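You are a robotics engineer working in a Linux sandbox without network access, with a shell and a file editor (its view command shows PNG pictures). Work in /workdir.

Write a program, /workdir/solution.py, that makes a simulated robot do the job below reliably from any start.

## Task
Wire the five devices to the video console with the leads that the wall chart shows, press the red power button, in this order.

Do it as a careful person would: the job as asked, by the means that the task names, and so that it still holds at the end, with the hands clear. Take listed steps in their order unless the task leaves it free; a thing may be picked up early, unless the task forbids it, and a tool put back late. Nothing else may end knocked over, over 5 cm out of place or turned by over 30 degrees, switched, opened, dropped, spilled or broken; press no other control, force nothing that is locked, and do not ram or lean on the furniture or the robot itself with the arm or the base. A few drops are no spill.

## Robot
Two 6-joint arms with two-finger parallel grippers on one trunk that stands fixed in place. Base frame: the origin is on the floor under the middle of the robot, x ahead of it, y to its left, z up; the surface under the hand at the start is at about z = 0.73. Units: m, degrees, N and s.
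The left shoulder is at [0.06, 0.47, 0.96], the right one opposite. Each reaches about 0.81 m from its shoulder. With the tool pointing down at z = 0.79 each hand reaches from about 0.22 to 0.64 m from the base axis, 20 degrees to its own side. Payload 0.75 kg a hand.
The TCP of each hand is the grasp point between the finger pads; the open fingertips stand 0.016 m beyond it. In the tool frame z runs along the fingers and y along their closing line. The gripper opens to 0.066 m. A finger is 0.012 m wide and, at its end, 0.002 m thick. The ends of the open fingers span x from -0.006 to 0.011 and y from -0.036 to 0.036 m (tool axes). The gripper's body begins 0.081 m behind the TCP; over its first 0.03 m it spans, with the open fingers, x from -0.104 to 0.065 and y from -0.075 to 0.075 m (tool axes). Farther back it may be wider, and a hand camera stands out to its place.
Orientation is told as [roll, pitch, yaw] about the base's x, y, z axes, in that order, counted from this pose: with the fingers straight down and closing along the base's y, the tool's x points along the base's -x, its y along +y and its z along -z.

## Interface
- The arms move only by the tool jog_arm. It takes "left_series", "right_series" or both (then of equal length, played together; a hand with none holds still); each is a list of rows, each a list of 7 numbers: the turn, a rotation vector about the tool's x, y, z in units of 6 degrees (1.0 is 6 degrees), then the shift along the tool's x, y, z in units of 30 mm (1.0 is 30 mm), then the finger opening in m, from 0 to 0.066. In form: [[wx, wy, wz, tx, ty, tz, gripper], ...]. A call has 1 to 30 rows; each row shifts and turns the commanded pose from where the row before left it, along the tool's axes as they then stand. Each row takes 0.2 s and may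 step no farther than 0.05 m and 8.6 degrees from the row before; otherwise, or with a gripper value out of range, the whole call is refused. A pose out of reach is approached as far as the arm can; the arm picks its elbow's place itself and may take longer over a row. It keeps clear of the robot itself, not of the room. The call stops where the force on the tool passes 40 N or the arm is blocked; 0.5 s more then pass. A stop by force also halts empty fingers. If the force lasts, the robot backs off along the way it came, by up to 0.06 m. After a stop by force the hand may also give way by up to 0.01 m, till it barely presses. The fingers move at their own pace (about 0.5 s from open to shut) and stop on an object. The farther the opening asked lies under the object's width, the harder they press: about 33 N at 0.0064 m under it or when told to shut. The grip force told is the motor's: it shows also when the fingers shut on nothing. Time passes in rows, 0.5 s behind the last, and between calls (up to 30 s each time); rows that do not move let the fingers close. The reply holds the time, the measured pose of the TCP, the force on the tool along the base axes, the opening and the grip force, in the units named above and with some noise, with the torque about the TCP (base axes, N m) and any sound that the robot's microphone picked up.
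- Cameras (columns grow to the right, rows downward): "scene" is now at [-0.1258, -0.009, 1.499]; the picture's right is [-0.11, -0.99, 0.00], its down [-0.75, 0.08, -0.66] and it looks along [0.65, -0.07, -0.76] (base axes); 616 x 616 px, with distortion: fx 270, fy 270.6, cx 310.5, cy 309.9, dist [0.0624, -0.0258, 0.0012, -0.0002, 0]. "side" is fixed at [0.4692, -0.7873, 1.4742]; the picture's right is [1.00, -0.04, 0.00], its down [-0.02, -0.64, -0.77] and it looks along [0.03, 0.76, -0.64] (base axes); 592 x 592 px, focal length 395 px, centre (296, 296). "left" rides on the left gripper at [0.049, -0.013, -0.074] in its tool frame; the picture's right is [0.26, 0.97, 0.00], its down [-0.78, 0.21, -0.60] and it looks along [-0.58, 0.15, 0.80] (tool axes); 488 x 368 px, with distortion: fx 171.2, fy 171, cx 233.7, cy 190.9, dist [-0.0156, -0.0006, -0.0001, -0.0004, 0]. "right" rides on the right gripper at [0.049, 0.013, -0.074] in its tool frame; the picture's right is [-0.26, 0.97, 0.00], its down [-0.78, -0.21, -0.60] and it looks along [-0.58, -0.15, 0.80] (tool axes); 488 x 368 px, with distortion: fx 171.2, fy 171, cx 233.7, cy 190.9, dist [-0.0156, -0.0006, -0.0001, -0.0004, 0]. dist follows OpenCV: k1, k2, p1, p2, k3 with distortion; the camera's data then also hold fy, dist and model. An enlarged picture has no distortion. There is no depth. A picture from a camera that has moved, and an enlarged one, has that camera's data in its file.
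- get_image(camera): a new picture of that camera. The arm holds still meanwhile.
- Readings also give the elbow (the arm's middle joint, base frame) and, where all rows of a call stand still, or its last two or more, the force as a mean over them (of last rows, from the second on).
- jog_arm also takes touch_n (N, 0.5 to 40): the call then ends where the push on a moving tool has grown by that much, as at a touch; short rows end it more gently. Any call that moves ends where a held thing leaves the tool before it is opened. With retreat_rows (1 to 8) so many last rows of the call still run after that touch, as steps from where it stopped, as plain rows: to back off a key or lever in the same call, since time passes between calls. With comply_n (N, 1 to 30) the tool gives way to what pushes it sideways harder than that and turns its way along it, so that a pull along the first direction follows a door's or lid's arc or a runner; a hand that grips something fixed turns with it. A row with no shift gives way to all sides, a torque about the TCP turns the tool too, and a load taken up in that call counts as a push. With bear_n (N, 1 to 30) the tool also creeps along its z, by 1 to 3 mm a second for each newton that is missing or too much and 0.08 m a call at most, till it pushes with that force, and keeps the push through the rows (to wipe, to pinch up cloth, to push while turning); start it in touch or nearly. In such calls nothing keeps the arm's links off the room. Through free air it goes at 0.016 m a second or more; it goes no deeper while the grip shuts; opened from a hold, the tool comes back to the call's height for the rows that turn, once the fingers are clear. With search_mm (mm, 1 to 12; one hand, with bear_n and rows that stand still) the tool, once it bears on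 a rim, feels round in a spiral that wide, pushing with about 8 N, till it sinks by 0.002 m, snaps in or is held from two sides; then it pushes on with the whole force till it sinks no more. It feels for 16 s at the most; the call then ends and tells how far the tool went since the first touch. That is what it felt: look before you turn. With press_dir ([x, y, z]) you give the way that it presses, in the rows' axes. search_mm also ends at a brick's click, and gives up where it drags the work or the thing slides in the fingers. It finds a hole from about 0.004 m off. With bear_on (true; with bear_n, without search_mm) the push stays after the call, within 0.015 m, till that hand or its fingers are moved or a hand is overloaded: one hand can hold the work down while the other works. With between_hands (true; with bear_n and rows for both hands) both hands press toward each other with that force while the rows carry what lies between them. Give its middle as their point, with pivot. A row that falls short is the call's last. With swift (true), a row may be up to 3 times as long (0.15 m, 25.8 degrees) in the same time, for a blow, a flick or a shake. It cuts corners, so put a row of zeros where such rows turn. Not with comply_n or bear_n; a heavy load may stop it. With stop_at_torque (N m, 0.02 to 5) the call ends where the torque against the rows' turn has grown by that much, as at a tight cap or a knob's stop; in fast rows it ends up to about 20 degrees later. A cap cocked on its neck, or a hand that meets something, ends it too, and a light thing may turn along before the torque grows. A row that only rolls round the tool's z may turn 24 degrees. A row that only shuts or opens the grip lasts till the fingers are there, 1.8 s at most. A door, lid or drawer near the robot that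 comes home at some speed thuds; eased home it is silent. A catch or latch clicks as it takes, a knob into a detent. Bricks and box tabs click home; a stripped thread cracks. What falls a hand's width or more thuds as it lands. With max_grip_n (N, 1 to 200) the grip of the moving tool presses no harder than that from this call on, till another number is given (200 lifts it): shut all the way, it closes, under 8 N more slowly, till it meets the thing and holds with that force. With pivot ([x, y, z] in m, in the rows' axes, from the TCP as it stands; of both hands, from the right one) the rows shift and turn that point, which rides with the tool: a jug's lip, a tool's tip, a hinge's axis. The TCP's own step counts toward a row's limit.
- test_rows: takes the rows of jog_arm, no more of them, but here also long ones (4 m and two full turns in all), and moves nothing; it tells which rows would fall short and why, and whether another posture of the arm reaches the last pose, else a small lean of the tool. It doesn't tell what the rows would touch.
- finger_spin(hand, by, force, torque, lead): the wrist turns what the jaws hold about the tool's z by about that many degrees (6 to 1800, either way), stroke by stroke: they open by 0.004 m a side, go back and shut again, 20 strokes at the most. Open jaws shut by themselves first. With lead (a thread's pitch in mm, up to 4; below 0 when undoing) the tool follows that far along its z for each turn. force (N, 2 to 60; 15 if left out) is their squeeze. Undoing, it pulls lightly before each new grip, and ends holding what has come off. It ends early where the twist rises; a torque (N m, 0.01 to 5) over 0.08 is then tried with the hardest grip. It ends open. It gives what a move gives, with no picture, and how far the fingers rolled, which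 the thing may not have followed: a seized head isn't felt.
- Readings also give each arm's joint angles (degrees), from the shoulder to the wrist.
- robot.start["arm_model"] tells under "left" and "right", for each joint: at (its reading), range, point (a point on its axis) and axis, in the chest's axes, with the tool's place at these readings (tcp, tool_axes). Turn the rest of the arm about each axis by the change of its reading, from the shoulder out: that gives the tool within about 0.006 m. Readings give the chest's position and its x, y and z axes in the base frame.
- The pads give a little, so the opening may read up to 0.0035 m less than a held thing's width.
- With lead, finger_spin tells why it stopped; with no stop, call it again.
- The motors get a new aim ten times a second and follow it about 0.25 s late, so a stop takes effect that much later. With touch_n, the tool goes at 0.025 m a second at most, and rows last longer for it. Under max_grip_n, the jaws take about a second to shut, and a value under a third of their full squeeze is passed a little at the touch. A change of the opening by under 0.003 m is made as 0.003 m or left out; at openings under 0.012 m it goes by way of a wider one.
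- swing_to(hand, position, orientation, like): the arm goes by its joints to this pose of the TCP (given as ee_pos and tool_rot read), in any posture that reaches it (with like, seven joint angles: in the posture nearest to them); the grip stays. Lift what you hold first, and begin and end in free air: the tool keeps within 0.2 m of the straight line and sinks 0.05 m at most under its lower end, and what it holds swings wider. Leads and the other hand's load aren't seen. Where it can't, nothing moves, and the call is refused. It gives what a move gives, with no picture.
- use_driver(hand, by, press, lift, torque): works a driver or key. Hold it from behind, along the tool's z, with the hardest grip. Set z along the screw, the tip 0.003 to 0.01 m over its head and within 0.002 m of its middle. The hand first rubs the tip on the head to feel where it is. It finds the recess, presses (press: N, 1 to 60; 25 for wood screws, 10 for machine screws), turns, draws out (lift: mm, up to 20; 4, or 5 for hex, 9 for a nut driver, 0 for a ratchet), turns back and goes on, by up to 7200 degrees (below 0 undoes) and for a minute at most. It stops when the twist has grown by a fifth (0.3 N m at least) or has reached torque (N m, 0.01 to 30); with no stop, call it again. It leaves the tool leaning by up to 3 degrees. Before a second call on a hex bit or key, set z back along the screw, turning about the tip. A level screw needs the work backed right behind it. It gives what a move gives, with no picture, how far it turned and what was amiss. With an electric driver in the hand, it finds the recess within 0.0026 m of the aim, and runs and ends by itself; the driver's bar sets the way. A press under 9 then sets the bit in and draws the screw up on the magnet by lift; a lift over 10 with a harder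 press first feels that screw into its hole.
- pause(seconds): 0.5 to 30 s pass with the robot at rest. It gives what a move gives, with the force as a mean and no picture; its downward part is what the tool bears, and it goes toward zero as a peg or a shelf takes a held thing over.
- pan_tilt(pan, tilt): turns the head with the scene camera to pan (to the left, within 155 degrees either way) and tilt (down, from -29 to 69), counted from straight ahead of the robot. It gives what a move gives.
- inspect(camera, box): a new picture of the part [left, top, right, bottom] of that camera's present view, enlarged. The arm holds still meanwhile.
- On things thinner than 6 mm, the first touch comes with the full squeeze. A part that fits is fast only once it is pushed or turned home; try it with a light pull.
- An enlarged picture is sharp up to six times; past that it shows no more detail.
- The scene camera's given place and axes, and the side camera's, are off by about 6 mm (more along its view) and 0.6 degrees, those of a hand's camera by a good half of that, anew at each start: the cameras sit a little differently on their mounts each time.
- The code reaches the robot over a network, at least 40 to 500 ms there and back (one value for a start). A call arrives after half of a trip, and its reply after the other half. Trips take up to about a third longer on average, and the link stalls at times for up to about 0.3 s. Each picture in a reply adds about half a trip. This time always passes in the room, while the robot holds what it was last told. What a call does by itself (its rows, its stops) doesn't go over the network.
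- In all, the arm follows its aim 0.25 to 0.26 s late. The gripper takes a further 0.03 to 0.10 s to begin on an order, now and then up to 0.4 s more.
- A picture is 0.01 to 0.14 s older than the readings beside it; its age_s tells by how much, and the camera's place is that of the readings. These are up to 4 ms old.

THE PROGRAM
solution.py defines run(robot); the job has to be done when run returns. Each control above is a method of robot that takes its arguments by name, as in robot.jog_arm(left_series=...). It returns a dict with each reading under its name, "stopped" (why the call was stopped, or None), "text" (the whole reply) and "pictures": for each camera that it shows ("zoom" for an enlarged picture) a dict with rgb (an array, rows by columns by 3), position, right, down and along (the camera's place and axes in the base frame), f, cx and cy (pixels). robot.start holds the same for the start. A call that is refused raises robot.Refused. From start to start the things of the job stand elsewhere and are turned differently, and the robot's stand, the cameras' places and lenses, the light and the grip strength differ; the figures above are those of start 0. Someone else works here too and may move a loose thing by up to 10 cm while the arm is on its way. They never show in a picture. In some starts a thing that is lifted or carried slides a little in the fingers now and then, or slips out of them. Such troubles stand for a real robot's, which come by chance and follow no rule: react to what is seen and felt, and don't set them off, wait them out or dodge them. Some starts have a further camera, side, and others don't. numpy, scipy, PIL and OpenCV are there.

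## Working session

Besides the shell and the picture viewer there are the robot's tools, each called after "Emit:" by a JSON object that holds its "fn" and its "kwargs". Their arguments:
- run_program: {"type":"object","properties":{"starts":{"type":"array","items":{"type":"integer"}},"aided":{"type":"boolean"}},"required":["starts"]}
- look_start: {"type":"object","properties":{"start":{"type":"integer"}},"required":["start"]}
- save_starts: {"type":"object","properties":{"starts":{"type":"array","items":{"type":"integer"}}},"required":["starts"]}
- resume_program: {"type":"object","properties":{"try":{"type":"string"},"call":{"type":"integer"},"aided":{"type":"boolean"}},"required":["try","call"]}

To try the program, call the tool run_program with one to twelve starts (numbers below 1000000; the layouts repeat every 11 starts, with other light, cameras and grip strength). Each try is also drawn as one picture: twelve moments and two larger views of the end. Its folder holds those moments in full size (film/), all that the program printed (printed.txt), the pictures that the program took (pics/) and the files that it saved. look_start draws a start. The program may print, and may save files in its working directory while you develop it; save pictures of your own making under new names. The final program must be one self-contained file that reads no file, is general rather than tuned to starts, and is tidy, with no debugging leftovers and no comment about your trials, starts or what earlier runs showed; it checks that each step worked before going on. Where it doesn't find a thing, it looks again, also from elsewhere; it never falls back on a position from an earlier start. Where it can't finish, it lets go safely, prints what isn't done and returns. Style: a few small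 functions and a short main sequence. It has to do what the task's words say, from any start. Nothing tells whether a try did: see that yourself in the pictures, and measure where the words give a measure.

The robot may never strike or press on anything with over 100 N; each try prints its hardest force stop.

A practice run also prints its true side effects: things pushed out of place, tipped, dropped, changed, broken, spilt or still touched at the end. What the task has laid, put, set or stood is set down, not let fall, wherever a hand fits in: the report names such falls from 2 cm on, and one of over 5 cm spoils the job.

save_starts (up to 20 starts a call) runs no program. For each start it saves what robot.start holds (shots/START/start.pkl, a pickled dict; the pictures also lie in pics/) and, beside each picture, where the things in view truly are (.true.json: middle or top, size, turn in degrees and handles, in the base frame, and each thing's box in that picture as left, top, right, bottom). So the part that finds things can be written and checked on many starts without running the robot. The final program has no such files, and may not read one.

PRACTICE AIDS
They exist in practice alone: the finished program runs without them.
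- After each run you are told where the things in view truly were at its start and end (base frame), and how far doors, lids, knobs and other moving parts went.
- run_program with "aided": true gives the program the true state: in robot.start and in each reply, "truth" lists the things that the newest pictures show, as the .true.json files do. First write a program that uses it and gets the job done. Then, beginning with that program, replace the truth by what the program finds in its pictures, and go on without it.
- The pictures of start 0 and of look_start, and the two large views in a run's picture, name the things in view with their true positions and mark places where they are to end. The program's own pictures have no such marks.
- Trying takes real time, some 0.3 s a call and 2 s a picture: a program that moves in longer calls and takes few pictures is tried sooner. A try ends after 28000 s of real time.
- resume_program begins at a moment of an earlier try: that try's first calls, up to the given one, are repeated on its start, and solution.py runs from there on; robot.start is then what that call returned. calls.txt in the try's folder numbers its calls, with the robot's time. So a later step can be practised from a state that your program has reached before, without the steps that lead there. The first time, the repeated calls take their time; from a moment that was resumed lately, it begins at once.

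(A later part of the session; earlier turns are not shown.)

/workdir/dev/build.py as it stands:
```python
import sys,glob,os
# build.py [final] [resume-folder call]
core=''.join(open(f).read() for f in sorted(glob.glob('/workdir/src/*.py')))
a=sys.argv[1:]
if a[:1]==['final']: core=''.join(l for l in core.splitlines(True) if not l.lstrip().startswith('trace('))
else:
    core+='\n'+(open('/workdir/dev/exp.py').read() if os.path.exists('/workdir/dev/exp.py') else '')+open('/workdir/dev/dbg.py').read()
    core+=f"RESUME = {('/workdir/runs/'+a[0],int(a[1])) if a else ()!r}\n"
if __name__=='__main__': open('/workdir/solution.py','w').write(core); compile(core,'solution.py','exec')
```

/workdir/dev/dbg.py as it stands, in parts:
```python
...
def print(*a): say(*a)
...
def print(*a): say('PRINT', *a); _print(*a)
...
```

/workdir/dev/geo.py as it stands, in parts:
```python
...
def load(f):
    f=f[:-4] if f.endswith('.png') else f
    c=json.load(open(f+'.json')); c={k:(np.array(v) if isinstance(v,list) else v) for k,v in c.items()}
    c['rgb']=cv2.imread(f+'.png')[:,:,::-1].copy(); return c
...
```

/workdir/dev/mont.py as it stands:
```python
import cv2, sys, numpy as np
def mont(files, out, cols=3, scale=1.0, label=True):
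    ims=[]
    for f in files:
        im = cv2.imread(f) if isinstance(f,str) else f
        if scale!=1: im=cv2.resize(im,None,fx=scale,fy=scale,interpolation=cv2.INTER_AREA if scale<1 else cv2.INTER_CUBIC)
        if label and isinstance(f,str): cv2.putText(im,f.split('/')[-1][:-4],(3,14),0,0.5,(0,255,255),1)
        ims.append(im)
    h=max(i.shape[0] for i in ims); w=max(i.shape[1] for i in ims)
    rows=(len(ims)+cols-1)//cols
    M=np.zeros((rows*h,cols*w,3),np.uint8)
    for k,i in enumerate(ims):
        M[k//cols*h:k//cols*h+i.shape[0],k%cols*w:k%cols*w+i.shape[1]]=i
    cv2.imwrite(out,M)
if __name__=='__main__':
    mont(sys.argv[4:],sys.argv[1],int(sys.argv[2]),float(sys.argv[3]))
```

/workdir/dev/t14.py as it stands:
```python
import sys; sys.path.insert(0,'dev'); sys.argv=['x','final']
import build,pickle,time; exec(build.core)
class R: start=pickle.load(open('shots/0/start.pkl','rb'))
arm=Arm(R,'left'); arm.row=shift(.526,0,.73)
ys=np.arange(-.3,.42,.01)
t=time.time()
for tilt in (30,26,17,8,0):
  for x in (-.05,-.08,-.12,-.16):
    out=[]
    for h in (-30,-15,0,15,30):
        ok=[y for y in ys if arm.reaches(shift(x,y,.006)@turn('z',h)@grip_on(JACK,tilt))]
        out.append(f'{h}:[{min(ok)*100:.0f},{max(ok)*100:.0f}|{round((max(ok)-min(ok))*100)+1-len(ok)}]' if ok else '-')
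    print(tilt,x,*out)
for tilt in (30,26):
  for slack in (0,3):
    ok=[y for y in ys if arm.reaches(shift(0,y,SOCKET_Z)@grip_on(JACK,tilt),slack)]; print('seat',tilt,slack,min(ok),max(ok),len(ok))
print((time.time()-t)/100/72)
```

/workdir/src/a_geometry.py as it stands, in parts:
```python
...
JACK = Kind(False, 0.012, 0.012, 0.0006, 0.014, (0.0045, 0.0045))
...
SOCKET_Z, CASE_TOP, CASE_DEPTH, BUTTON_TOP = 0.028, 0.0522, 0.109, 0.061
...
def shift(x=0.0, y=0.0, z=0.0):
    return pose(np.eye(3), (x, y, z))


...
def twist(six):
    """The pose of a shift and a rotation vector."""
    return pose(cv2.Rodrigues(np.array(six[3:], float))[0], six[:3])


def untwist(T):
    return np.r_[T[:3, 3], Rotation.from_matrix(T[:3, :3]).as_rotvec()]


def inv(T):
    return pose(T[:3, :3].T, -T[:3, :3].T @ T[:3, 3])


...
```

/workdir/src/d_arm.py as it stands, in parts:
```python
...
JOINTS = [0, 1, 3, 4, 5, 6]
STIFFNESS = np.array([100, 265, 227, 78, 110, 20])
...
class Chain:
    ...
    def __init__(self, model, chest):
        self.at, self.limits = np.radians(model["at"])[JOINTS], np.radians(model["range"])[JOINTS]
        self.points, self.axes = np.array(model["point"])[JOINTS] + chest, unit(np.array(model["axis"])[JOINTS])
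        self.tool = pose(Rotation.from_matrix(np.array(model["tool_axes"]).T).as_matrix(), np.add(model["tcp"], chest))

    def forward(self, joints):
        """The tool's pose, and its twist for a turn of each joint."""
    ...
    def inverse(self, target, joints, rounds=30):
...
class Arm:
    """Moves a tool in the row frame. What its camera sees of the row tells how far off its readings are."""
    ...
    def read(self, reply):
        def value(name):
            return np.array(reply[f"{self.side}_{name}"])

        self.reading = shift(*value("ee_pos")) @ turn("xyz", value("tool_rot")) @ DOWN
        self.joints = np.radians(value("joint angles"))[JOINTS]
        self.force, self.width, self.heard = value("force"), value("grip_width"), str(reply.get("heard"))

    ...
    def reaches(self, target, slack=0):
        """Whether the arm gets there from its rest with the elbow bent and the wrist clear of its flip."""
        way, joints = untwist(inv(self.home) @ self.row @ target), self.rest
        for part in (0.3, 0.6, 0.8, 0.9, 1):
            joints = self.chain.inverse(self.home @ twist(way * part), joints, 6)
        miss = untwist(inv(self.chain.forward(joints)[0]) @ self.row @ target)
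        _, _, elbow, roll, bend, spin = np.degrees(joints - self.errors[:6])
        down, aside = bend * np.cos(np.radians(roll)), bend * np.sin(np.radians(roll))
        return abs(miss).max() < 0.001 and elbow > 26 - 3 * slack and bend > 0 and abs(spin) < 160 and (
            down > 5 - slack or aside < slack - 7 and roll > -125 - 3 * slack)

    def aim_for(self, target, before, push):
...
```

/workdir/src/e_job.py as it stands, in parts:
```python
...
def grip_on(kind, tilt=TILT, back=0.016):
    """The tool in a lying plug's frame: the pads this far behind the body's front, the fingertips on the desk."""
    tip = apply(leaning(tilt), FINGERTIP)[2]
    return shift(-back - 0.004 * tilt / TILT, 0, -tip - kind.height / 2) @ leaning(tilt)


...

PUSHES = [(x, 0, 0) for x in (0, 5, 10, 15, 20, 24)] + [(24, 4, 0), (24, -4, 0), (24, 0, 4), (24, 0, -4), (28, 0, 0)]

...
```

View /workdir/tmp/b.png

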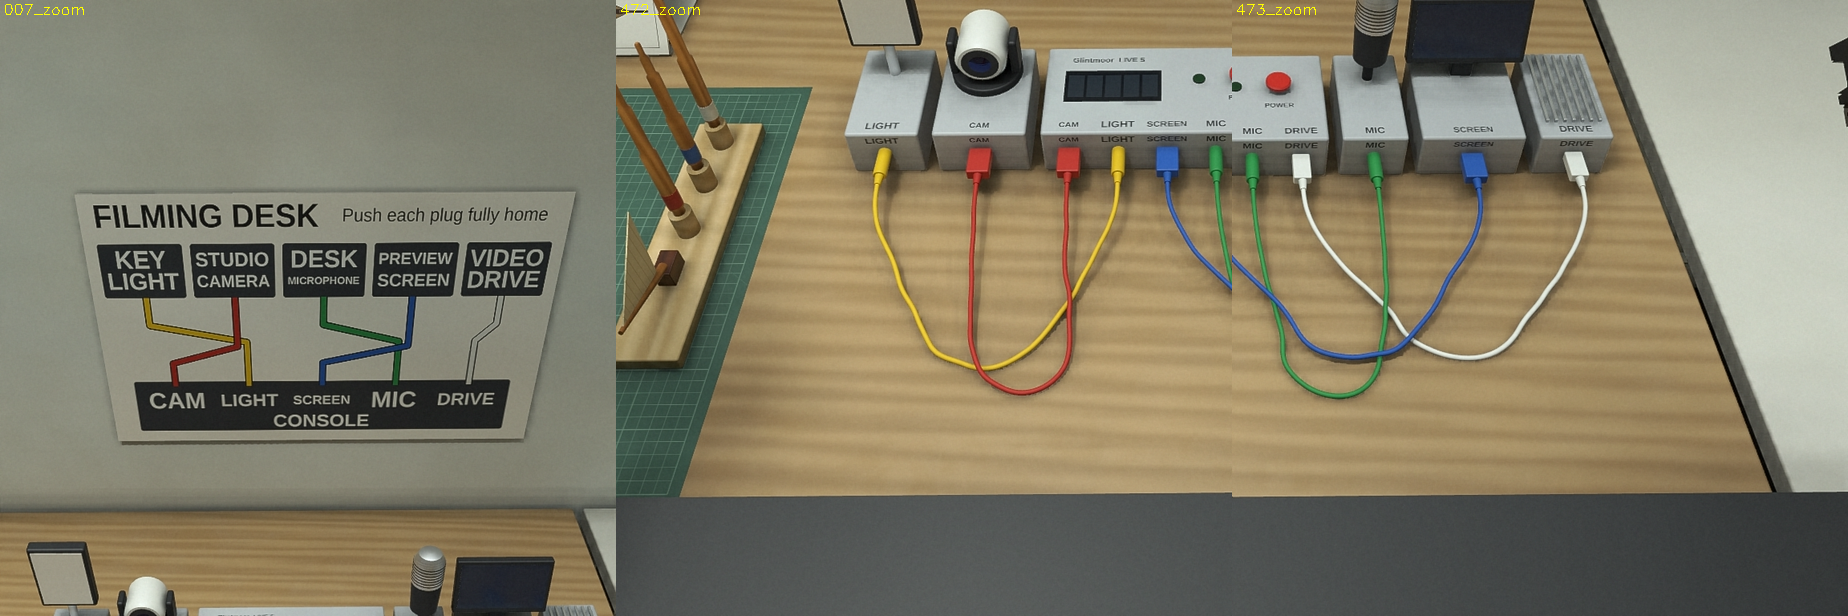

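```bash
cd /workdir; sed -n '/^\[176\] =====/,/^\[190\] seated/p;/^\[277\] =====/,/^\[286\]/p' runs/014_start8/log.txt | cut -c1-200; grep -E "shut" runs/014_start8/log.txt | cut -c1-120; cat dev/pic.py
```

```text
[176] ===== yellow key light left [-32.53  16.48   4.00] 0.016 -30.0 0.0 False
[178]   locate l True [-52  20  62] moved [-1.46  1.23  0.25] [-0.09  0.13  0.07] share 0.91
[179]   plug [-1.56 -0.10  0.21 -0.01 -0.61 -0.44] 0.99 w 22.9
[179]    truth  est [-48.06  15.40   6.06] true [-42.69  10.55  14.05] est-true [-5.36  4.85 -7.99] base [476.00 -28.00 736.00]
[184]   shut 0.0 z 28.8 [ 0.90 -1.80  0.20] [ 58  70  34 -31  66  72]
[184] PRINT A step went wrong: the yellow plug was not gripped.
[190] seated [('r', 1.0, True), ('r', 1.0, True), ('y', 0.0, False), ('y', 0.0, False), ('g', 0.0, False), ('g', 0.01, False), ('b', 0.0, False), ('b', 0.0, False), ('w', 0.0, False), ('w', 1.0, True)
[277] ===== yellow key light left [-43.00  18.24   1.00] 0.013 -30.0 0.0 False
[279]   locate l True [-72  26  54] moved [-0.04 -0.31 -0.15] [-0.02  0.03 -0.03] share 0.81
[280]   plug [-1.41  0.33  0.36  0.00 -0.56 -0.27] 0.99 w 22.9
[280]    truth  est [-58.42  18.38   6.13] true [-52.69  13.56  14.05] est-true [-5.73  4.82 -7.93] base [466.00 -25.00 736.00]
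[285]   shut 10.3 z 19.2 [-4.20  5.60  2.00] [ 58  69  38 -30  63  70]
[285] stopover [-85.00 198.40   0.00]
[295] seated [('r', 1.0, True), ('r', 1.0, True), ('y', 0.0, False), ('y', 0.0, False), ('g', 0.01, False), ('g', 0.01, False), ('b', 1.0, True), ('b', 0.0, False), ('w', 0.0, False), ('w', 1.0, True)
[295] cost 7.3165
[295] plan Wr Gl(2) Yr Yl Gr Gl Bl | y>r y>g w>b
[295] ===== white video drive right [ -50.51 -176.61   -2.50] 0.016 -30.0 0.0 True
[297]   locate r True [ -69 -178   61] moved [ 0.71 -0.32  0.26] [ 0.05  0.06  0.06] share 0.98
[298]   plug [-2.44  0.90 -0.02  0.02 -0.00  1.00] 0.99 w 25.8
[298]    truth  est [ -67.41 -175.25    4.97] true [ -61.91 -179.43   13.05] est-true [-5.50  4.19 -8.08] base [ 457.00 -218.00  735.00]
[303]   shut 14.9 z 21.6 [-0.50 -0.60  1.10] [ 42  35 112 -66  22  97]
[307]   locate r True [ -52 -332   44] moved [-0.33  0.52 -0.39] [-0.06 -0.08  0.04] share 0.93
[308]   plug [ 0.23 -0.07  0.34  0.17  1.36 -0.15] 0.75 w 14.9
[308]    truth  est [ -45.77 -332.22   28.07] true [ -40.09 -337.46   36.05] est-true [-5.68  5.24 -7.98] base [ 479.00 -376.00  758.00]
[311] near [-2.08 -1.11  0.27  0.04  0.01 -0.31]
[312] push 0 [ 1.28 -0.14 -0.14  0.03  0.18 -0.31] [-4.20 -0.20  2.40]
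[313] push 5 [ 2.73 -0.03  0.12  0.19  0.34 -0.20] [-8.70  0.40  0.90]
[314] push 10 [ 4.14 -0.31  0.06  0.22 -0.00 -0.51] [-10.30  -0.50   0.20]
[315] push 15 [ 6.91 -0.26  0.37  0.15 -0.09 -0.16] [-10.80  -0.20  -3.40]
[316]    HEARD heard: snap
[316] push 20 [ 9.59 -0.21  0.53  0.07 -0.03 -0.41] [-12.80  -0.80  -6.60]
[323] seated [('r', 1.0, True), ('r', 1.0, True), ('y', 0.0, False), ('y', 0.0, False), ('g', 0.01, False), ('g', 0.0, False), ('b', 1.0, True), ('b', 0.0, False), ('w', 1.0, True), ('w', 1.0, True)]
[323] cost 6.9518
[323] plan Gl(2) Yr Yl Gr Gl Bl | y>r y>g w>b
[323] ===== green console MIC right [-83.10  47.71   7.00] 0.016 -30.0 0.0 False
[325]   locate r True [-102   40   60] moved [-0.48 -0.17  0.69] [ 0.08 -0.05 -0.19] share 0.94
[326]   plug [-1.20  0.41 -0.83  0.00 -0.73  0.18] 0.98 w 21.7
[326]    truth  est [-96.26  46.45   4.91] true [-91.66  41.60  14.05] est-true [-4.61  4.85 -9.14] base [ 427.00    3.00  736.00]
[331]   shut 10.6 z 20.8 [-0.60  0.50  0.80] [ 61  54  70 -37  42  72]
[331] stopover [-85.00  24.00   0.00]
[341] seated [('r', 1.0, True), ('r', 1.0, True), ('y', 0.0, False), ('y', 0.0, False), ('g', 0.01, False), ('g', 0.01, False), ('b', 1.0, True), ('b', 0.0, False), ('w', 1.0, True), ('w', 1.0, True)]
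[341] cost 4.7599
[341] plan Yr Yl Gr Gl Bl | y>r y>g w>b
[341] ===== yellow console LIGHT right [-27.98 -58.62 -15.00] 0.016 -30.0 0.0 True
[343]   locate r True [-47 -56  60] moved [-0.66 -0.82 -0.06] [ 0.02 -0.06  0.01] share 0.9
[344]   plug [-2.97 -0.15  0.29  0.01 -0.67 -0.90] 0.99 w 23.7
[344]    truth  est [-44.35 -54.18   6.02] true [-38.77 -58.46  14.05] est-true [-5.58  4.28 -8.03] base [480.00 -97.00 736.00]
[349]   shut 10.3 z 21.2 [ 0.30 -2.00  1.70] [ 53  52  75 -41  47  89]
[353]   locate r True [-49  42  39] moved [-0.18  0.21  0.12] [ 0.05  0.03  0.13] share 0.92
[354]   plug [ 0.71 -0.05  0.19 -0.04 -0.56  0.21] 0.81 w 10.3
[354]    truth  est [-42.82  42.18  24.23] true [-37.66  38.54  32.05] est-true [-5.16  3.64 -7.83] base [ 481.00    0.00  754.00]
[357] near [-2.55 -1.10  0.17 -0.36 -0.01 -0.54]
[358] push 0 [ 1.31  0.10 -0.95 -0.42  0.00 -0.46] [-4.80 -5.30  3.30]
[359] push 5 [ 2.69 -0.35 -0.81 -0.10  0.34 -0.45] [-0.60  3.80 -1.40]
[360] push 10 [ 3.50 -0.35 -0.51 -0.18  0.33 -0.20] [-6.50  0.90 -4.90]
[361] push 15 [ 6.16 -0.23 -0.10 -0.07  0.05 -0.63] [-12.90  -1.50  -0.80]
[362] push 20 [ 8.87 -0.46  1.39  0.02  0.26 -0.46] [-17.00  -4.80  -3.10]
[363]    HEARD heard: snap
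[363] push 24 [11.58 -0.61  0.83 -0.16  0.36 -0.83] [-25.00  -7.60   0.80]
[370] seated [('r', 1.0, True), ('r', 1.0, True), ('y', 1.0, True), ('y', 0.0, False), ('g', 0.01, False), ('g', 0.0, False), ('b', 1.0, True), ('b', 0.0, False), ('w', 1.0, True), ('w', 1.0, True)]
[370] cost 5.4604
[370] plan Yl Gr Gl Bl | y>r y>g w>b
[370] ===== yellow key light left [-82.81 204.42  25.00] 0.016 -30.0 0.0 True
[372]   locate l True [-109  205   65] moved [-0.24 -0.04 -0.08] [-0.01  0.04  0.10] share 0.97
[373]   plug [-2.34 -0.48  0.28  0.01 -0.43 -0.72] 1.0 w 23.4
[373]    truth  est [-97.50 197.35   6.07] true [-91.48 193.60  14.05] est-true [-6.02  3.74 -7.99] base [ 427.00  155.00  736.00]
[378]   shut 10.6 z 21.0 [-0.60  0.70  1.00] [ 52  43  93 -44  49 107]
[382]   locate l True [-53 253  40] moved [ 0.32 -0.23 -0.25] [ 0.01  0.09  0.02] share 0.89
[383]   plug [ 0.51 -0.06 -0.19 -0.01 -1.15 -0.87] 0.84 w 10.6
[383]    truth  est [-47.99 253.04  25.06] true [-42.42 248.55  33.05] est-true [-5.57  4.50 -7.99] base [ 476.00  210.00  755.00]
[386] near [-4.17  0.26 -1.60  0.07  0.46  0.32]
[387] push 0 [ 1.55 -0.42 -1.57  0.17  0.39  0.37] [-5.10  2.50  4.50]
[388] push 5 [ 3.64 -0.51 -1.13 -0.08  0.35 -0.17] [-2.00 -1.90 -5.20]
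[389] push 10 [ 5.18 -0.57 -1.22  0.18  0.25 -0.03] [-8.40 -0.10 -2.00]
[390] push 15 [ 5.95 -0.86 -1.37  0.11  0.50 -0.07] [-11.80  -0.10  -6.10]
[391] push 20 [ 7.05 -0.82 -0.68  0.02  0.31 -0.12] [-12.30  -1.50  -6.10]
[392] push 24 [10.00 -1.06  0.00 -0.33  0.18 -0.10] [-17.20  -0.90  -4.40]
[393]    HEARD heard: snap
[393] push 24 [11.45 -0.83  0.55  0.03  0.25 -0.11] [-21.80  -2.90  -1.50]
[400] seated [('r', 1.0, True), ('r', 1.0, True), ('y', 1.0, True), ('y', 1.0, True), ('g', 0.01, False), ('g', 0.01, False), ('b', 1.0, True), ('b', 0.0, False), ('w', 1.0, True), ('w', 1.0, True)]
[400] cost 4.6039
[400] plan Gr Gl Bl | y>r w>b
[400] ===== green desk microphone right [-102.51  -20.11   -2.50] 0.016 -30.0 0.0 True
[402]   locate r True [-122  -25   60] moved [-0.51  0.06  0.16] [ 0.00 -0.03 -0.02] share 0.84
[403]   plug [ 0.34 -0.12 -0.76 -0.01 -0.79 -0.57] 0.99 w 23.2
[403]    truth  est [-114.17  -19.60    4.97] true [-108.73  -23.38   14.05] est-true [-5.44  3.78 -9.08] base [410.00 -62.00 736.00]
[408]   shut 10.6 z 22.1 [-1.20 -1.80  1.50] [ 61  46  86 -45  40  90]
[412]   locate r True [ -57 -153   44] moved [ 0.78  0.28 -0.20] [-0.16  0.09 -0.15] share 0.95
[413]   plug [ 0.12  0.14  0.24 -0.03 -0.66  1.09] 0.84 w 10.6
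[413]    truth  est [ -48.05 -152.92   27.90] true [ -42.88 -157.45   36.05] est-true [-5.17  4.53 -8.16] base [ 476.00 -196.00  758.00]
[416] near [-1.91 -0.98 -0.37  0.19  0.31 -0.30]
[417] push 0 [ 1.68  0.74 -0.18  0.20  0.44 -0.19] [-2.70 -2.00  0.70]
[418] push 5 [ 5.21 -0.34  0.09  0.31  0.14 -0.14] [-5.60 -1.30  0.40]
[419] push 10 [ 8.50 -0.35  0.06  0.22  0.46 -0.07] [-7.10 -2.00 -2.70]
[420] push 15 [10.50 -0.41  0.11  0.15  0.36 -0.32] [-12.90  -4.40   0.50]
[421]    HEARD heard: snap
[421] push 20 [15.55 -0.58  0.39  0.26  0.18 -0.16] [-18.50  -2.90  -0.50]
[428] seated [('r', 1.0, True), ('r', 1.0, True), ('y', 1.0, True), ('y', 1.0, True), ('g', 1.0, True), ('g', 0.01, False), ('b', 1.0, True), ('b', 0.0, False), ('w', 1.0, True), ('w', 1.0, True)]
[428] cost 4.47
[428] plan Gl Bl | y>r g>w w>b
[428] ===== green console MIC right [-81.64  29.07  28.00] 0.016 -30.0 0.0 True
[430]   locate r True [-97  11  60] moved [-0.63  0.19  0.15] [ 0.01  0.08  0.09] share 0.91
[431]   plug [-1.42  0.65 -0.60 -0.02 -0.88  0.07] 1.0 w 23.6
[431]    truth  est [-93.80  23.33   5.21] true [-88.68  18.60  14.05] est-true [-5.12  4.73 -8.85] base [430.00 -20.00 736.00]
[436]   shut 10.6 z 21.2 [-1.20 -1.70  1.00] [ 56  47  84 -36  24  52]
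[440]   locate r True [-50 -45  43] moved [-0.18 -0.52 -0.07] [-0.01 -0.06 -0.04] share 0.84
[441]   plug [ 0.31 -0.09  0.48 -0.02 -0.88  0.27] 0.85 w 10.6
[441]    truth  est [-42.29 -45.14  28.80] true [-36.76 -49.46  37.05] est-true [-5.53  4.32 -8.25] base [482.00 -88.00 759.00]
[444] near [-2.50 -0.48  0.66  0.09 -0.37 -0.37]
[445] push 0 [ 1.42  1.18 -0.83  0.09 -0.25 -0.35] [-3.90 -3.10  2.10]
[446] push 5 [ 4.04 -0.30  0.59  0.09 -0.14 -0.54] [-4.40 -1.50 -4.00]
[447] push 10 [ 8.79 -0.48  0.39  0.48 -0.51 -0.45] [-7.80 -2.00 -1.50]
[448] push 15 [10.73 -0.31  0.29  0.19 -0.01 -0.57] [-14.70  -3.80  -0.30]
[449]    HEARD heard: snap
[449] push 20 [14.99 -0.46  0.27  0.12 -0.01 -0.50] [-21.20  -4.20   0.90]
[456] seated [('r', 1.0, True), ('r', 1.0, True), ('y', 1.0, True), ('y', 1.0, True), ('g', 1.0, True), ('g', 1.0, True), ('b', 1.0, True), ('b', 0.0, False), ('w', 1.0, True), ('w', 1.0, True)]
[456] cost 4.4035
[456] plan Bl | y>r g>w w>b
[456] ===== blue console SCREEN right [ -10.60 -201.79    7.00] 0.037 -30.0 0.0 True
[458]   locate r True [ -51 -210   63] moved [ 0.24 -0.39 -0.28] [-0.10  0.06 -0.02] share 0.92
[459]   plug [-2.96  0.22 -0.49  0.04  8.15 -1.81] 1.0 w 20.6
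[459]    truth  est [ -27.88 -203.34    7.05] true [ -22.94 -207.48   15.05] est-true [-4.94  4.13 -8.00] base [ 496.00 -246.00  737.00]
[464]   shut 5.7 z 26.5 [-1.70 -1.70  0.80] [ 33  34 108 -32  20  50]
[464] stopover [ -85.00 -203.50    0.00]
[474] seated [('r', 1.0, True), ('r', 1.0, True), ('y', 1.0, True), ('y', 1.0, True), ('g', 1.0, True), ('g', 1.0, True), ('b', 1.0, True), ('b', 0.0, False), ('w', 1.0, True), ('w', 1.0, True)]
[474] cost 4.392
[474] plan Bl | y>r g>w w>b
[474] ===== blue console SCREEN right [ -70.12 -190.17    7.50] 0.016 -30.0 0.0 True
[476]   locate r True [ -89 -197   63] moved [-0.15 -0.35  0.27] [ 0.02 -0.06  0.00] share 0.89
[477]   plug [-3.92  0.56 -0.49  0.15 11.19 -1.95] 1.0 w 30.6
[477]    truth  est [ -88.25 -191.50    7.81] true [ -81.93 -195.41   16.05] est-true [-6.32  3.90 -8.24] base [ 437.00 -234.00  738.00]
[482]   shut 18.7 z 23.6 [-1.00 -1.70  1.80] [ 38  32 112 -30  21  52]
[486]   locate r True [-44  -2  41] moved [ 0.19  0.85  0.05] [ 0.10 -0.02 -0.02] share 0.9
[487]   plug [ 0.11 -0.11  1.08  0.00 -0.24  0.43] 0.85 w 18.7
[487]    truth  est [-39.21  -2.06  26.77] true [-33.71  -6.46  35.05] est-true [-5.50  4.40 -8.29] base [485.00 -45.00 757.00]
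[490] near [-1.58  1.21  0.58 -0.20 -0.30 -0.13]
[491] push 0 [ 0.53  1.98 -0.33 -0.29 -0.10 -0.07] [-3.70 -3.60  0.90]
[492] push 5 [ 0.63  1.86 -0.65 -0.31  0.20  0.24] [-4.90  0.90 -2.80]
[493] push 10 [ 0.62  1.76 -0.46 -0.23  0.21  0.19] [-7.40  2.00 -3.30]
[494] push 15 [ 0.73  1.76 -0.46 -0.14  0.22  0.14] [-11.70  -0.30  -1.30]
[498]   locate r True [-47   0  42] moved [-0.06  0.02 -0.04] [-0.00  0.02 -0.01] share 0.89
[499]   plug [ 0.02 -0.06  0.02 -0.08 -0.21 -0.18] 0.85 w 18.7
[499]    truth  est [-41.85  -0.11  28.54] true [-36.71  -4.46  37.05] est-true [-5.14  4.35 -8.51] base [482.00 -43.00 759.00]
[502] near [-2.03  0.31  0.31 -0.15  0.13 -0.00]
[503] push 0 [ 0.71  0.51  0.35 -0.23  0.23  0.16] [-2.20 -3.00  1.70]
[504] push 5 [ 1.39  0.57  0.04 -0.32  0.23 -0.09] [-9.40 -5.10  2.20]
[505] push 10 [ 2.82  0.01  0.47 -0.22  0.14 -0.04] [-7.10  0.80 -5.50]
[506] push 15 [ 4.91 -0.27  0.36 -0.05  0.16 -0.13] [-15.00  -3.30   0.40]
[507]    HEARD heard: snap
[507] push 20 [ 9.86 -0.81  0.33  0.16 -0.02 -0.13] [-18.50  -5.10   0.20]
[514] seated [('r', 1.0, True), ('r', 1.0, True), ('y', 1.0, True), ('y', 1.0, True), ('g', 1.0, True), ('g', 1.0, True), ('b', 1.0, True), ('b', 1.0, True), ('w', 1.0, True), ('w', 1.0, True)]
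[514] home? console CAM [ 0.00  0.12  0.02  0.00  0.18 -0.33] 1.0
[514] home? studio camera [ 0.03  0.17  0.04 -0.00  0.27 -0.78] 0.81
[514] home? console LIGHT [ 0.45  0.10  0.01 -0.00  0.04 -0.49] 1.0
[514] home? key light [ 0.72  0.26  0.06 -0.00  0.14 -1.71] 0.84
[514] home? desk microphone [ 0.15  0.05 -0.00 -0.00 -0.01 -0.35] 1.0
[514] home? console MIC [ 0.30  0.11  0.00 -0.00  0.02 -0.92] 1.0
[514] home? preview screen [ 0.12  0.13  0.00 -0.00  0.17 -0.93] 0.81
[514] home? console SCREEN [ 0.12 -0.03  0.01 -0.02  0.17 -0.22] 1.0
[514] home? video drive [ 0.31 -0.01  0.03  0.00  0.10 -0.14] 0.93
[514] home? console DRIVE [ 0.18 -0.06  0.02 -0.00  0.07  0.05] 1.0
[515] button [ 67.00 -69.00  61.00   0.00   0.00   0.00] 501
[517]   locate r True [-29 -74 121] moved [ 0.03  0.01  0.43] [ 0.06 -0.26  0.11] share 0.97
[518]   shut 0.0 z 121.5 [-1.90 -2.00  0.80] [ 53  36  96 -80  39 108]
[523] press 0 [ 1.53 -0.36  0.87] [-2.50 -1.50  2.20] None
[524]    HEARD heard: click
[524] press 4 [ 2.99 -0.16  2.25] [-2.90 -1.20  3.80] click
[530] lamp 104
[531] PRINT The five devices are wired and the console is on.
[32]   shut 19.1 z 20.3 [-1.50  1.30  1.90] [ 45  43  93 -48  32  82]
[60]   shut 18.9 z 21.3 [-1.70  0.90  1.20] [ 40  39 101 -53  33  95]
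[89]   shut 14.9 z 20.6 [-1.50 -0.70  1.70] [  48   30  124 -101   11  115]
[130]   shut 14.9 z 21.1 [-0.70 -0.50  1.90] [ 39  28 128 -91  19 123]
[148]   shut 14.9 z 21.5 [-1.20 -1.20  1.10] [ 42  32 119 -76  20 107]
[166]   shut 19.1 z 20.0 [-0.80 -0.50  2.30] [ 33  34 114 -55  37 118]
[184]   shut 0.0 z 28.8 [ 0.90 -1.80  0.20] [ 58  70  34 -31  66  72]
[198]   shut 0.0 z 37.5 [ 0.80 -1.00  0.70] [ 57  71  32 -30  68  71]
[213]   shut 10.6 z 19.6 [-2.20 -3.60  1.40] [ 64  56  67 -38  50  84]
[231]   shut 18.7 z 20.8 [-1.80 -0.60  1.90] [ 38  28 128 -59  36 134]
[271]   shut 0.0 z 30.3 [ 0.60 -0.70  0.70] [ 58  71  33 -30  67  71]
[285]   shut 10.3 z 19.2 [-4.20  5.60  2.00] [ 58  69  38 -30  63  70]
[303]   shut 14.9 z 21.6 [-0.50 -0.60  1.10] [ 42  35 112 -66  22  97]
[331]   shut 10.6 z 20.8 [-0.60  0.50  0.80] [ 61  54  70 -37  42  72]
[349]   shut 10.3 z 21.2 [ 0.30 -2.00  1.70] [ 53  52  75 -41  47  89]
[378]   shut 10.6 z 21.0 [-0.60  0.70  1.00] [ 52  43  93 -44  49 107]
[408]   shut 10.6 z 22.1 [-1.20 -1.80  1.50] [ 61  46  86 -45  40  90]
[436]   shut 10.6 z 21.2 [-1.20 -1.70  1.00] [ 56  47  84 -36  24  52]
[464]   shut 5.7 z 26.5 [-1.70 -1.70  0.80] [ 33  34 108 -32  20  50]
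[482]   shut 18.7 z 23.6 [-1.00 -1.70  1.80] [ 38  32 112 -30  21  52]
[518]   shut 0.0 z 121.5 [-1.90 -2.00  0.80] [ 53  36  96 -80  39 108]
import sys,os,pickle; sys.path.insert(0,'/workdir/dev')
from mont import mont
def files(run):
    t=pickle.load(open(f'/workdir/runs/{run}/tape.pkl','rb'))['calls']
    idx=[i+1 for i,c in enumerate(t) if c[3] is None and not isinstance(c[2],str) and c[2]['pictures']]
    fs=sorted((f for f in os.listdir(f'/workdir/runs/{run}/pics') if f.endswith('.png')),key=lambda f:int(f.split('_')[0]))[-len(idx):]
    return {n:f'/workdir/runs/{run}/pics/{f}' for n,f in zip(idx,fs)}
if __name__=='__main__':
    import cv2,numpy as np
    F=files(sys.argv[1]); ims=[]
    for n in map(int,sys.argv[3:]):
        n=max(k for k in F if k<=n); im=(255*(cv2.imread(F[n])/255)**.75).astype(np.uint8); cv2.putText(im,str(n),(3,16),0,.6,(0,255,255),2); ims.append(im)
    mont(ims,'/workdir/tmp/b.png',min(4,len(ims)),float(sys.argv[2]))
```

```bash
cd /workdir; python3 - <<'E'
import pickle,glob,re,numpy as np
t=pickle.load(open('runs/014_start8/tape.pkl','rb'))['calls']
for n in (177,180,181,182,183,184,197,270,284):
    c=t[n-1]; r=c[2]; print(n,len(c[1].get('left_series',[])),np.round(np.array(r['left_ee_pos'])*1e3),r['left_joint angles'],[l[:150] for l in r['text'].split('\n') if not re.match(r'(left|right|time|chest|head|truth)',l)][:2])
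for f in glob.glob('runs/01[34]*/tape.pkl'):
    t=pickle.load(open(f,'rb'))['calls']
    out=[]
    for n,c in enumerate(t):
        if c[0]=='jog_arm':
            s='left' if 'left_series' in c[1] else 'right'; r=c[2]
            if re.search('short|reach',r['text']): out.append((n+1,r[s+'_joint angles'][3]))
    print(f,out[:12], 'min elbow',sorted(set(int(c[2][s+'_joint angles'][3]) for c in t if c[0]=='jog_arm' for s in('left','right')))[:4])
E
```

```text
177 22 [481. -15. 790.] [57.5, 70.5, 0.0, 27.6, -29.4, 72.7, 68.7] []
180 6 [480. -14. 782.] [57.5, 71.2, 0.0, 27.6, -29.5, 72.4, 68.9] []
181 6 [480. -17. 772.] [57.5, 70.6, 0.0, 30.7, -29.6, 68.8, 70.1] []
182 5 [480. -17. 770.] [57.5, 70.7, 0.0, 30.8, -29.7, 68.5, 70.4] []
183 11 [478. -14. 757.] [57.5, 70.5, 0.0, 34.0, -30.4, 65.7, 71.8] []
184 4 [477. -16. 759.] [57.7, 70.4, 0.0, 33.8, -30.7, 66.1, 71.9] []
197 14 [479. -15. 765.] [57.4, 70.2, 0.0, 32.9, -30.0, 67.0, 70.7] []
270 8 [474. -16. 758.] [57.8, 70.7, 0.0, 33.0, -29.8, 67.1, 70.1] []
284 8 [469. -16. 747.] [58.1, 69.4, 0.0, 37.9, -30.4, 63.2, 70.3] []
runs/014_start8/tape.pkl [(180, 27.6), (182, 30.8), (183, 34.0), (197, 32.9), (269, 33.0), (270, 33.0)] min elbow [27, 30, 31, 32]
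runs/014_start2/tape.pkl [] min elbow [35, 36, 37, 38]
runs/013_start7/tape.pkl [] min elbow [37, 38, 39, 40]
runs/014_start0/tape.pkl [] min elbow [36, 37, 38, 39]
runs/014_start7/tape.pkl [] min elbow [38, 39, 40, 42]
runs/013_start2/tape.pkl [(585, 27.8)] min elbow [20, 25, 26, 27]
runs/013_start0/tape.pkl [(79, 15.8), (89, 16.7)] min elbow [15, 16, 25, 31]
```

```bash
cd /workdir; python3 - <<'E'
import pickle,glob,re,numpy as np
t=pickle.load(open('runs/014_start8/tape.pkl','rb'))['calls']
for n in (180,182,183,197,270):
    r=t[n-1][2]; print(n,[m[:260] for m in re.findall(r'[^\n]*(?:short|reach)[^\n]*',r['text'])])
print([k for k in r if k not in('text','pictures','truth')])
import sys; sys.path.insert(0,'dev'); sys.argv=['x','final']
import build; exec(build.core)
class R: start=pickle.load(open('shots/8/start.pkl','rb'))
a=Arm(R,'left'); print(a.chain.points.round(3), np.degrees(a.chain.limits))
for n in (180,182,183,197,270,284):
    r=t[n-1][2]; print(n,np.linalg.norm(np.array(r['left_ee_pos'])-[.06,.47,.96]).round(3),r['left_joint angles'][3])
E
```

```text
180 ['left hand out of reach, approached as far as the arm can: row 2 (row 2: joint 2 at its end (1 is at the shoulder); short by 0.005 m and 0.0 degrees)']
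182 ['left hand out of reach, approached as far as the arm can: row 2 (row 2: joint 2 at its end (1 is at the shoulder); short by 0.005 m and 0.0 degrees)']
183 ['left hand out of reach, approached as far as the arm can: row 6 (row 6: joint 2 at its end (1 is at the shoulder); short by 0.004 m and 0.0 degrees)']
197 ['left hand out of reach, approached as far as the arm can: row 11 (row 11: joint 2 at its end (1 is at the shoulder); short by 0.004 m and 0.0 degrees)']
270 ['left hand out of reach, approached as far as the arm can: row 4 (row 4: joint 2 at its end (1 is at the shoulder); short by 0.003 m and 0.0 degrees)']
['stopped', 'time', 'left_ee_pos', 'left_tool_rot', 'left_force', 'left_ft_torque', 'left_grip_width', 'left_grip_force', 'left_joint angles', 'left_elbow', 'left hand out of reach, approached as far as the arm can', 'right_ee_pos', 'right_tool_rot', 'right_force', 'right_ft_torque', 'right_grip_width', 'right_grip_force', 'right_joint angles', 'right_elbow', "left joints allow a turn about the tool's z of", 'chest position', 'chest axes', 'head pan, tilt']
[[0.06  0.47  0.912]
 [0.06  0.47  0.96 ]
 [0.14  0.324 1.216]
 [0.236 0.151 1.248]
 [0.283 0.065 1.264]
 [0.282 0.067 1.16 ]] [[-175.  175.]
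 [-104.   70.]
 [   2.  178.]
 [-175.  175.]
 [-105.  126.]
 [-175.  175.]]
180 0.665 27.6
182 0.67 30.8
183 0.671 34.0
197 0.67 32.9
270 0.67 33.0
284 0.67 37.9
```

```bash
cd /workdir; cat > dev/ct.py <<'E'
# contact statistics
import sys,glob,re,numpy as np
nums=lambda s:[float(x) for x in re.findall(r'-?\d+\.?\d*',s)]
R=[]
for run in sys.argv[1:]:
  if run[0]=='-': continue
  for f in glob.glob(f'/workdir/runs/{run}_start*/log.txt'):
    for l in open(f):
        t=l.split(']',1)[-1].strip()
        if t.startswith('====='): w=t.split(); side=re.search(r'(left|right) \[',t).group(1)[0]; tag=w[1][0]+('c' if w[2]=='console' else 'd'); k=0
        if t.startswith('sure?'): R.append(dict(tag='xx',side='x',k=0,near=[0]*3,p=[],snap=0,f=f))
        if t.startswith('near'): R.append(dict(tag=tag,side=side,k=k,near=nums(t)[:3],p=[],snap=False,f=f.split('/')[-2])); k+=1
        if t.startswith('push'): R[-1]['p'].append(nums(t)[:4])
        if 'HEARD heard: snap' in t and R: R[-1]['snap']=True
np.set_printoptions(precision=1,suppress=True,sign=' ',floatmode='fixed')
for side in 'lr':
  for k in(0,1):
    for ok in(True,False):
        S=[r for r in R if r['side']==side and r['snap']==ok and min(r['k'],1)==k]
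        if not S: continue
        A=np.array([r['near']+r['p'][0][1:]+r['p'][1][1:] for r in S]); print(side,'try',k,ok,len(S),A.mean(0),A.std(0))
        if not ok and '-v' in sys.argv:
            for r in S: print('     ',r['f'][4:],r['tag'],r['k'],np.array(r['near']),*[np.array(p[1:]) for p in (r['p'][0],r['p'][1],r['p'][-1])],r['p'][-1][0])
E
python3 dev/ct.py 014 -v
python3 - <<'E'
s=open('/workdir/src/d_arm.py').read()
a='''        _, _, elbow, roll, bend, spin = np.degrees(joints - self.errors[:6])
        down, aside = bend * np.cos(np.radians(roll)), bend * np.sin(np.radians(roll))
        return abs(miss).max() < 0.001 and elbow > 26 - 3 * slack and bend > 0 and abs(spin) < 160 and (
            down > 5 - slack or aside < slack - 7 and roll > -125 - 3 * slack)
'''
b='''        joints = np.degrees(joints - self.errors[:6])
        elbow, roll, bend = joints[2:5]
        down, aside = bend * np.cos(np.radians(roll)), bend * np.sin(np.radians(roll))
        spare = np.minimum(joints - self.chain.limits[:, 0], self.chain.limits[:, 1] - joints)
        return abs(miss).max() < 0.001 and spare.min() > 2 and elbow > 26 - 3 * slack and bend > 0 and (
            down > 5 - slack or aside < slack - 7 and roll > -125 - 3 * slack)
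'''
assert a in s; s=s.replace(a,b).replace('np.radians(model["range"])[JOINTS]','np.array(model["range"])[JOINTS]')
open('/workdir/src/d_arm.py','w').write(s)
E
python3 dev/t14.py | grep -E "^(30|17|0 -0.08|seat)"; grep -h shut runs/014*/log.txt | awk '{gsub(/[\[\]]/," "); print $10}' | sort -n | tail -12 | tr '\n' ' '
```

```text
l try 0 True 13 [-2.3  0.2 -0.2  1.4 -0.3 -0.4  2.9 -0.2 -0.3] [ 0.7  0.6  0.6  0.4  0.4  0.4  1.1  0.5  0.4]
l try 0 False 4 [-1.9  0.2 -0.4  0.8 -1.3 -0.5  0.9 -1.3 -0.7] [ 0.8  0.6  0.3  0.4  0.4  0.8  0.4  0.3  0.9]
      start2 rd 0 [-1.7 -0.2 -0.7] [ 0.2 -1.5 -1.9] [ 0.3 -1.8 -2.2] [ 0.4 -1.5 -1.8] 15.0
      start7 rc 0 [-1.8 -0.5 -0.7] [ 1.2 -1.0 -0.0] [ 1.4 -1.0 -0.0] [ 1.6 -0.7 -0.1] 15.0
      start7 rd 0 [-0.9  0.9  0.1] [ 1.1 -1.0 -0.1] [ 1.3 -1.0 -0.6] [ 1.2 -1.1 -0.8] 15.0
      start7 bc 0 [-3.2  0.6 -0.3] [ 0.7 -1.9 -0.0] [ 0.7 -1.3 -0.1] [ 1.0 -0.8 -0.1] 15.0
l try 1 True 4 [-2.5  0.4 -0.4  0.9 -0.6 -0.2  2.1 -0.1 -0.2] [ 0.3  0.5  1.6  0.3  0.2  0.8  1.0  0.5  0.6]
l try 1 False 3 [-1.6  0.2  0.4  0.9 -1.0 -0.5  1.2 -1.1 -0.5] [ 0.3  0.3  1.2  0.4  0.5  0.1  0.4  0.8  0.2]
      start7 rc 1 [-1.2  0.3 -0.0] [ 1.0 -1.4 -0.4] [ 1.1 -1.5 -0.3] [ 1.3 -1.1 -0.1] 15.0
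      start7 rc 2 [-1.5 -0.2  2.0] [ 1.3 -0.3 -0.7] [ 1.7  0.0 -0.5] [ 2.2  0.2 -0.3] 15.0
      start7 bc 1 [-2.0  0.6 -0.8] [ 0.4 -1.4 -0.6] [ 0.7 -1.8 -0.7] [ 0.8 -1.5 -0.8] 15.0
r try 0 True 17 [-2.1 -0.4  0.2  1.0  0.6 -0.1  2.9  0.0  0.1] [ 0.6  0.5  0.3  0.9  0.5  0.6  1.6  0.6  0.4]
r try 0 False 6 [-2.3  0.2 -0.1  0.9  1.7 -0.5  1.0  1.5 -0.9] [ 1.0  0.6  0.4  0.3  1.0  0.7  0.3  0.6  0.5]
      start8 wc 0 [-1.4  0.0 -0.4] [ 0.6  1.7 -0.2] [ 0.7  1.7 -0.3] [ 0.9  1.8 -0.2] 15.0
      start8 bd 0 [-3.7 -0.3  0.0] [ 1.0  1.2 -0.0] [ 1.1  1.2 -0.3] [ 1.0  1.2 -0.5] 15.0
      start8 bc 0 [-1.6  1.2  0.6] [ 0.5  2.0 -0.3] [ 0.6  1.9 -0.7] [ 0.7  1.8 -0.5] 15.0
      start2 bd 0 [-1.7 -0.5 -0.2] [ 1.3  0.6 -1.5] [ 1.4  0.4 -1.4] [ 1.5  0.4 -1.3] 15.0
      start2 bc 0 [-1.8 -0.1  0.1] [ 1.3  3.7  0.3] [ 1.3  2.1 -1.2] [ 1.4  2.4 -1.4] 15.0
      start7 gd 0 [-3.7  0.6 -0.8] [ 0.6  1.3 -1.3] [ 0.8  1.7 -1.4] [ 0.9  1.6 -1.2] 15.0
r try 1 True 6 [-2.1  0.0 -0.0  1.2  0.6 -0.2  1.8  0.3 -0.3] [ 0.2  0.8  0.5  0.3  0.1  0.4  0.8  0.3  0.5]
30 -0.05 -30:[-8,17|0] -15:[-6,27|0] 0:[-3,38|0] 15:[0,41|0] 30:[4,41|0]
30 -0.08 -30:[-10,14|0] -15:[-8,28|0] 0:[-5,36|0] 15:[-1,41|0] 30:[2,41|0]
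30 -0.12 -30:[-12,17|0] -15:[-9,26|0] 0:[-7,34|0] 15:[-3,41|0] 30:[0,41|0]
30 -0.16 -30:[-13,18|0] -15:[-11,25|0] 0:[-8,33|0] 15:[-5,40|0] 30:[-1,41|0]
17 -0.05 -30:[-4,41|0] -15:[-3,41|0] 0:[-1,41|0] 15:[1,41|0] 30:[4,41|0]
17 -0.08 -30:[-6,41|0] -15:[-5,41|0] 0:[-3,41|0] 15:[-1,41|0] 30:[2,41|0]
17 -0.12 -30:[-8,41|0] -15:[-7,41|0] 0:[-5,41|0] 15:[-3,41|0] 30:[-1,41|0]
17 -0.16 -30:[-10,30|0] -15:[-9,31|0] 0:[-7,36|0] 15:[-5,41|0] 30:[-3,41|0]
0 -0.08 -30:[1,41|0] -15:[1,41|0] 0:[1,41|0] 15:[2,41|0] 30:[2,41|0]
seat 30 0 -0.009999999999999731 0.3800000000000006 40
seat 30 3 -0.009999999999999731 0.41000000000000064 43
seat 26 0 2.7755575615628914e-16 0.41000000000000064 42
seat 26 3 2.7755575615628914e-16 0.41000000000000064 42
58 58 59 61 63 64 67 69 69 70 71 71 
```

```bash
cd /workdir; python3 - <<'E'
import pickle,glob,re,numpy as np
for f in sorted(glob.glob('runs/014*/tape.pkl')):
    t=pickle.load(open(f,'rb'))['calls']; out=[]
    for n,c in enumerate(t):
        if c[0]=='jog_arm' and 'snap' in str(c[2].get('heard')):
            s='left' if 'left_series' in c[1] else 'right'; r=c[2]; y=r[s+'_ee_pos'][1]
            if abs(y)<.06: out.append((s[0],round(y*1e3),r[s+'_joint angles'][1],r[s+'_joint angles'][3]))
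    print(f[5:15],out)
import sys; sys.path.insert(0,'dev'); sys.argv=['x','final']
import build; exec(build.core)
class R: start=pickle.load(open('shots/8/start.pkl','rb'))
a=Arm(R,'left'); a.row=shift(.526,0,.73)
for y in(.04,.02,.01,0,-.01,-.02):
    T=a.row@shift(0,y,SOCKET_Z)@grip_on(JACK); j=a.rest
    for p in(.3,.6,.8,.9,1): j=a.chain.inverse(a.home@twist(untwist(inv(a.home)@T)*p),j)
    sl=a.chain.forward(j)[1]; print(y,np.degrees(j).round(1),'lead24',np.degrees(sl[:3].T@T[:3,:3].T@[24,0,0]/STIFFNESS).round(1))
E
```

```text
014_start0 [('l', 57, 56.0, 60.0), ('r', -33, 57.8, 56.5), ('r', 10, 67.5, 36.8)]
014_start2 [('r', -51, 56.0, 61.7), ('l', 56, 54.3, 63.5), ('r', -4, 67.7, 35.5)]
014_start7 [('r', -29, 57.6, 57.8), ('l', 12, 60.0, 51.7), ('l', 56, 51.8, 66.5)]
014_start8 [('l', 53, 58.1, 55.7), ('r', 6, 66.2, 39.4), ('r', -38, 55.8, 61.3)]
0.04 [ 51.1  56.1  59.9 -31.2  48.6  68.9] lead24 [-5.9 -0.6 -1.2 -2.1 -0.8  0. ]
0.02 [ 52.4  59.9  52.1 -29.8  52.7  67.5] lead24 [-6.2 -0.6 -1.1 -2.2 -0.8  0. ]
0.01 [ 53.   62.1  47.5 -29.2  55.   66.7] lead24 [-6.3 -0.6 -1.  -2.3 -0.9  0. ]
0 [ 53.6  64.7  42.3 -28.4  57.6  65.8] lead24 [-6.5 -0.6 -0.9 -2.3 -0.9  0. ]
-0.01 [ 54.2  67.8  35.9 -27.7  60.7  64.6] lead24 [-6.6 -0.6 -0.9 -2.4 -0.9  0. ]
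-0.02 [ 54.7  72.1  27.2 -26.8  64.9  62.8] lead24 [-6.7 -0.6 -0.8 -2.5 -1.   0. ]
```

```bash
cd /workdir; python3 - <<'E'
s=open('/workdir/src/d_arm.py').read()
s=s.replace('spare.min() > 2 and','spare.min() > 1.8 - slack / 2 and'); open('/workdir/src/d_arm.py','w').write(s)
s=open('/workdir/src/e_job.py').read()
s=s.replace('for x in (0, 5, 10, 15, 20, 24)]','for x in (1, 5, 10, 15, 20, 24)]'); open('/workdir/src/e_job.py','w').write(s)
E
python3 dev/build.py
```

```text
(no output)
```

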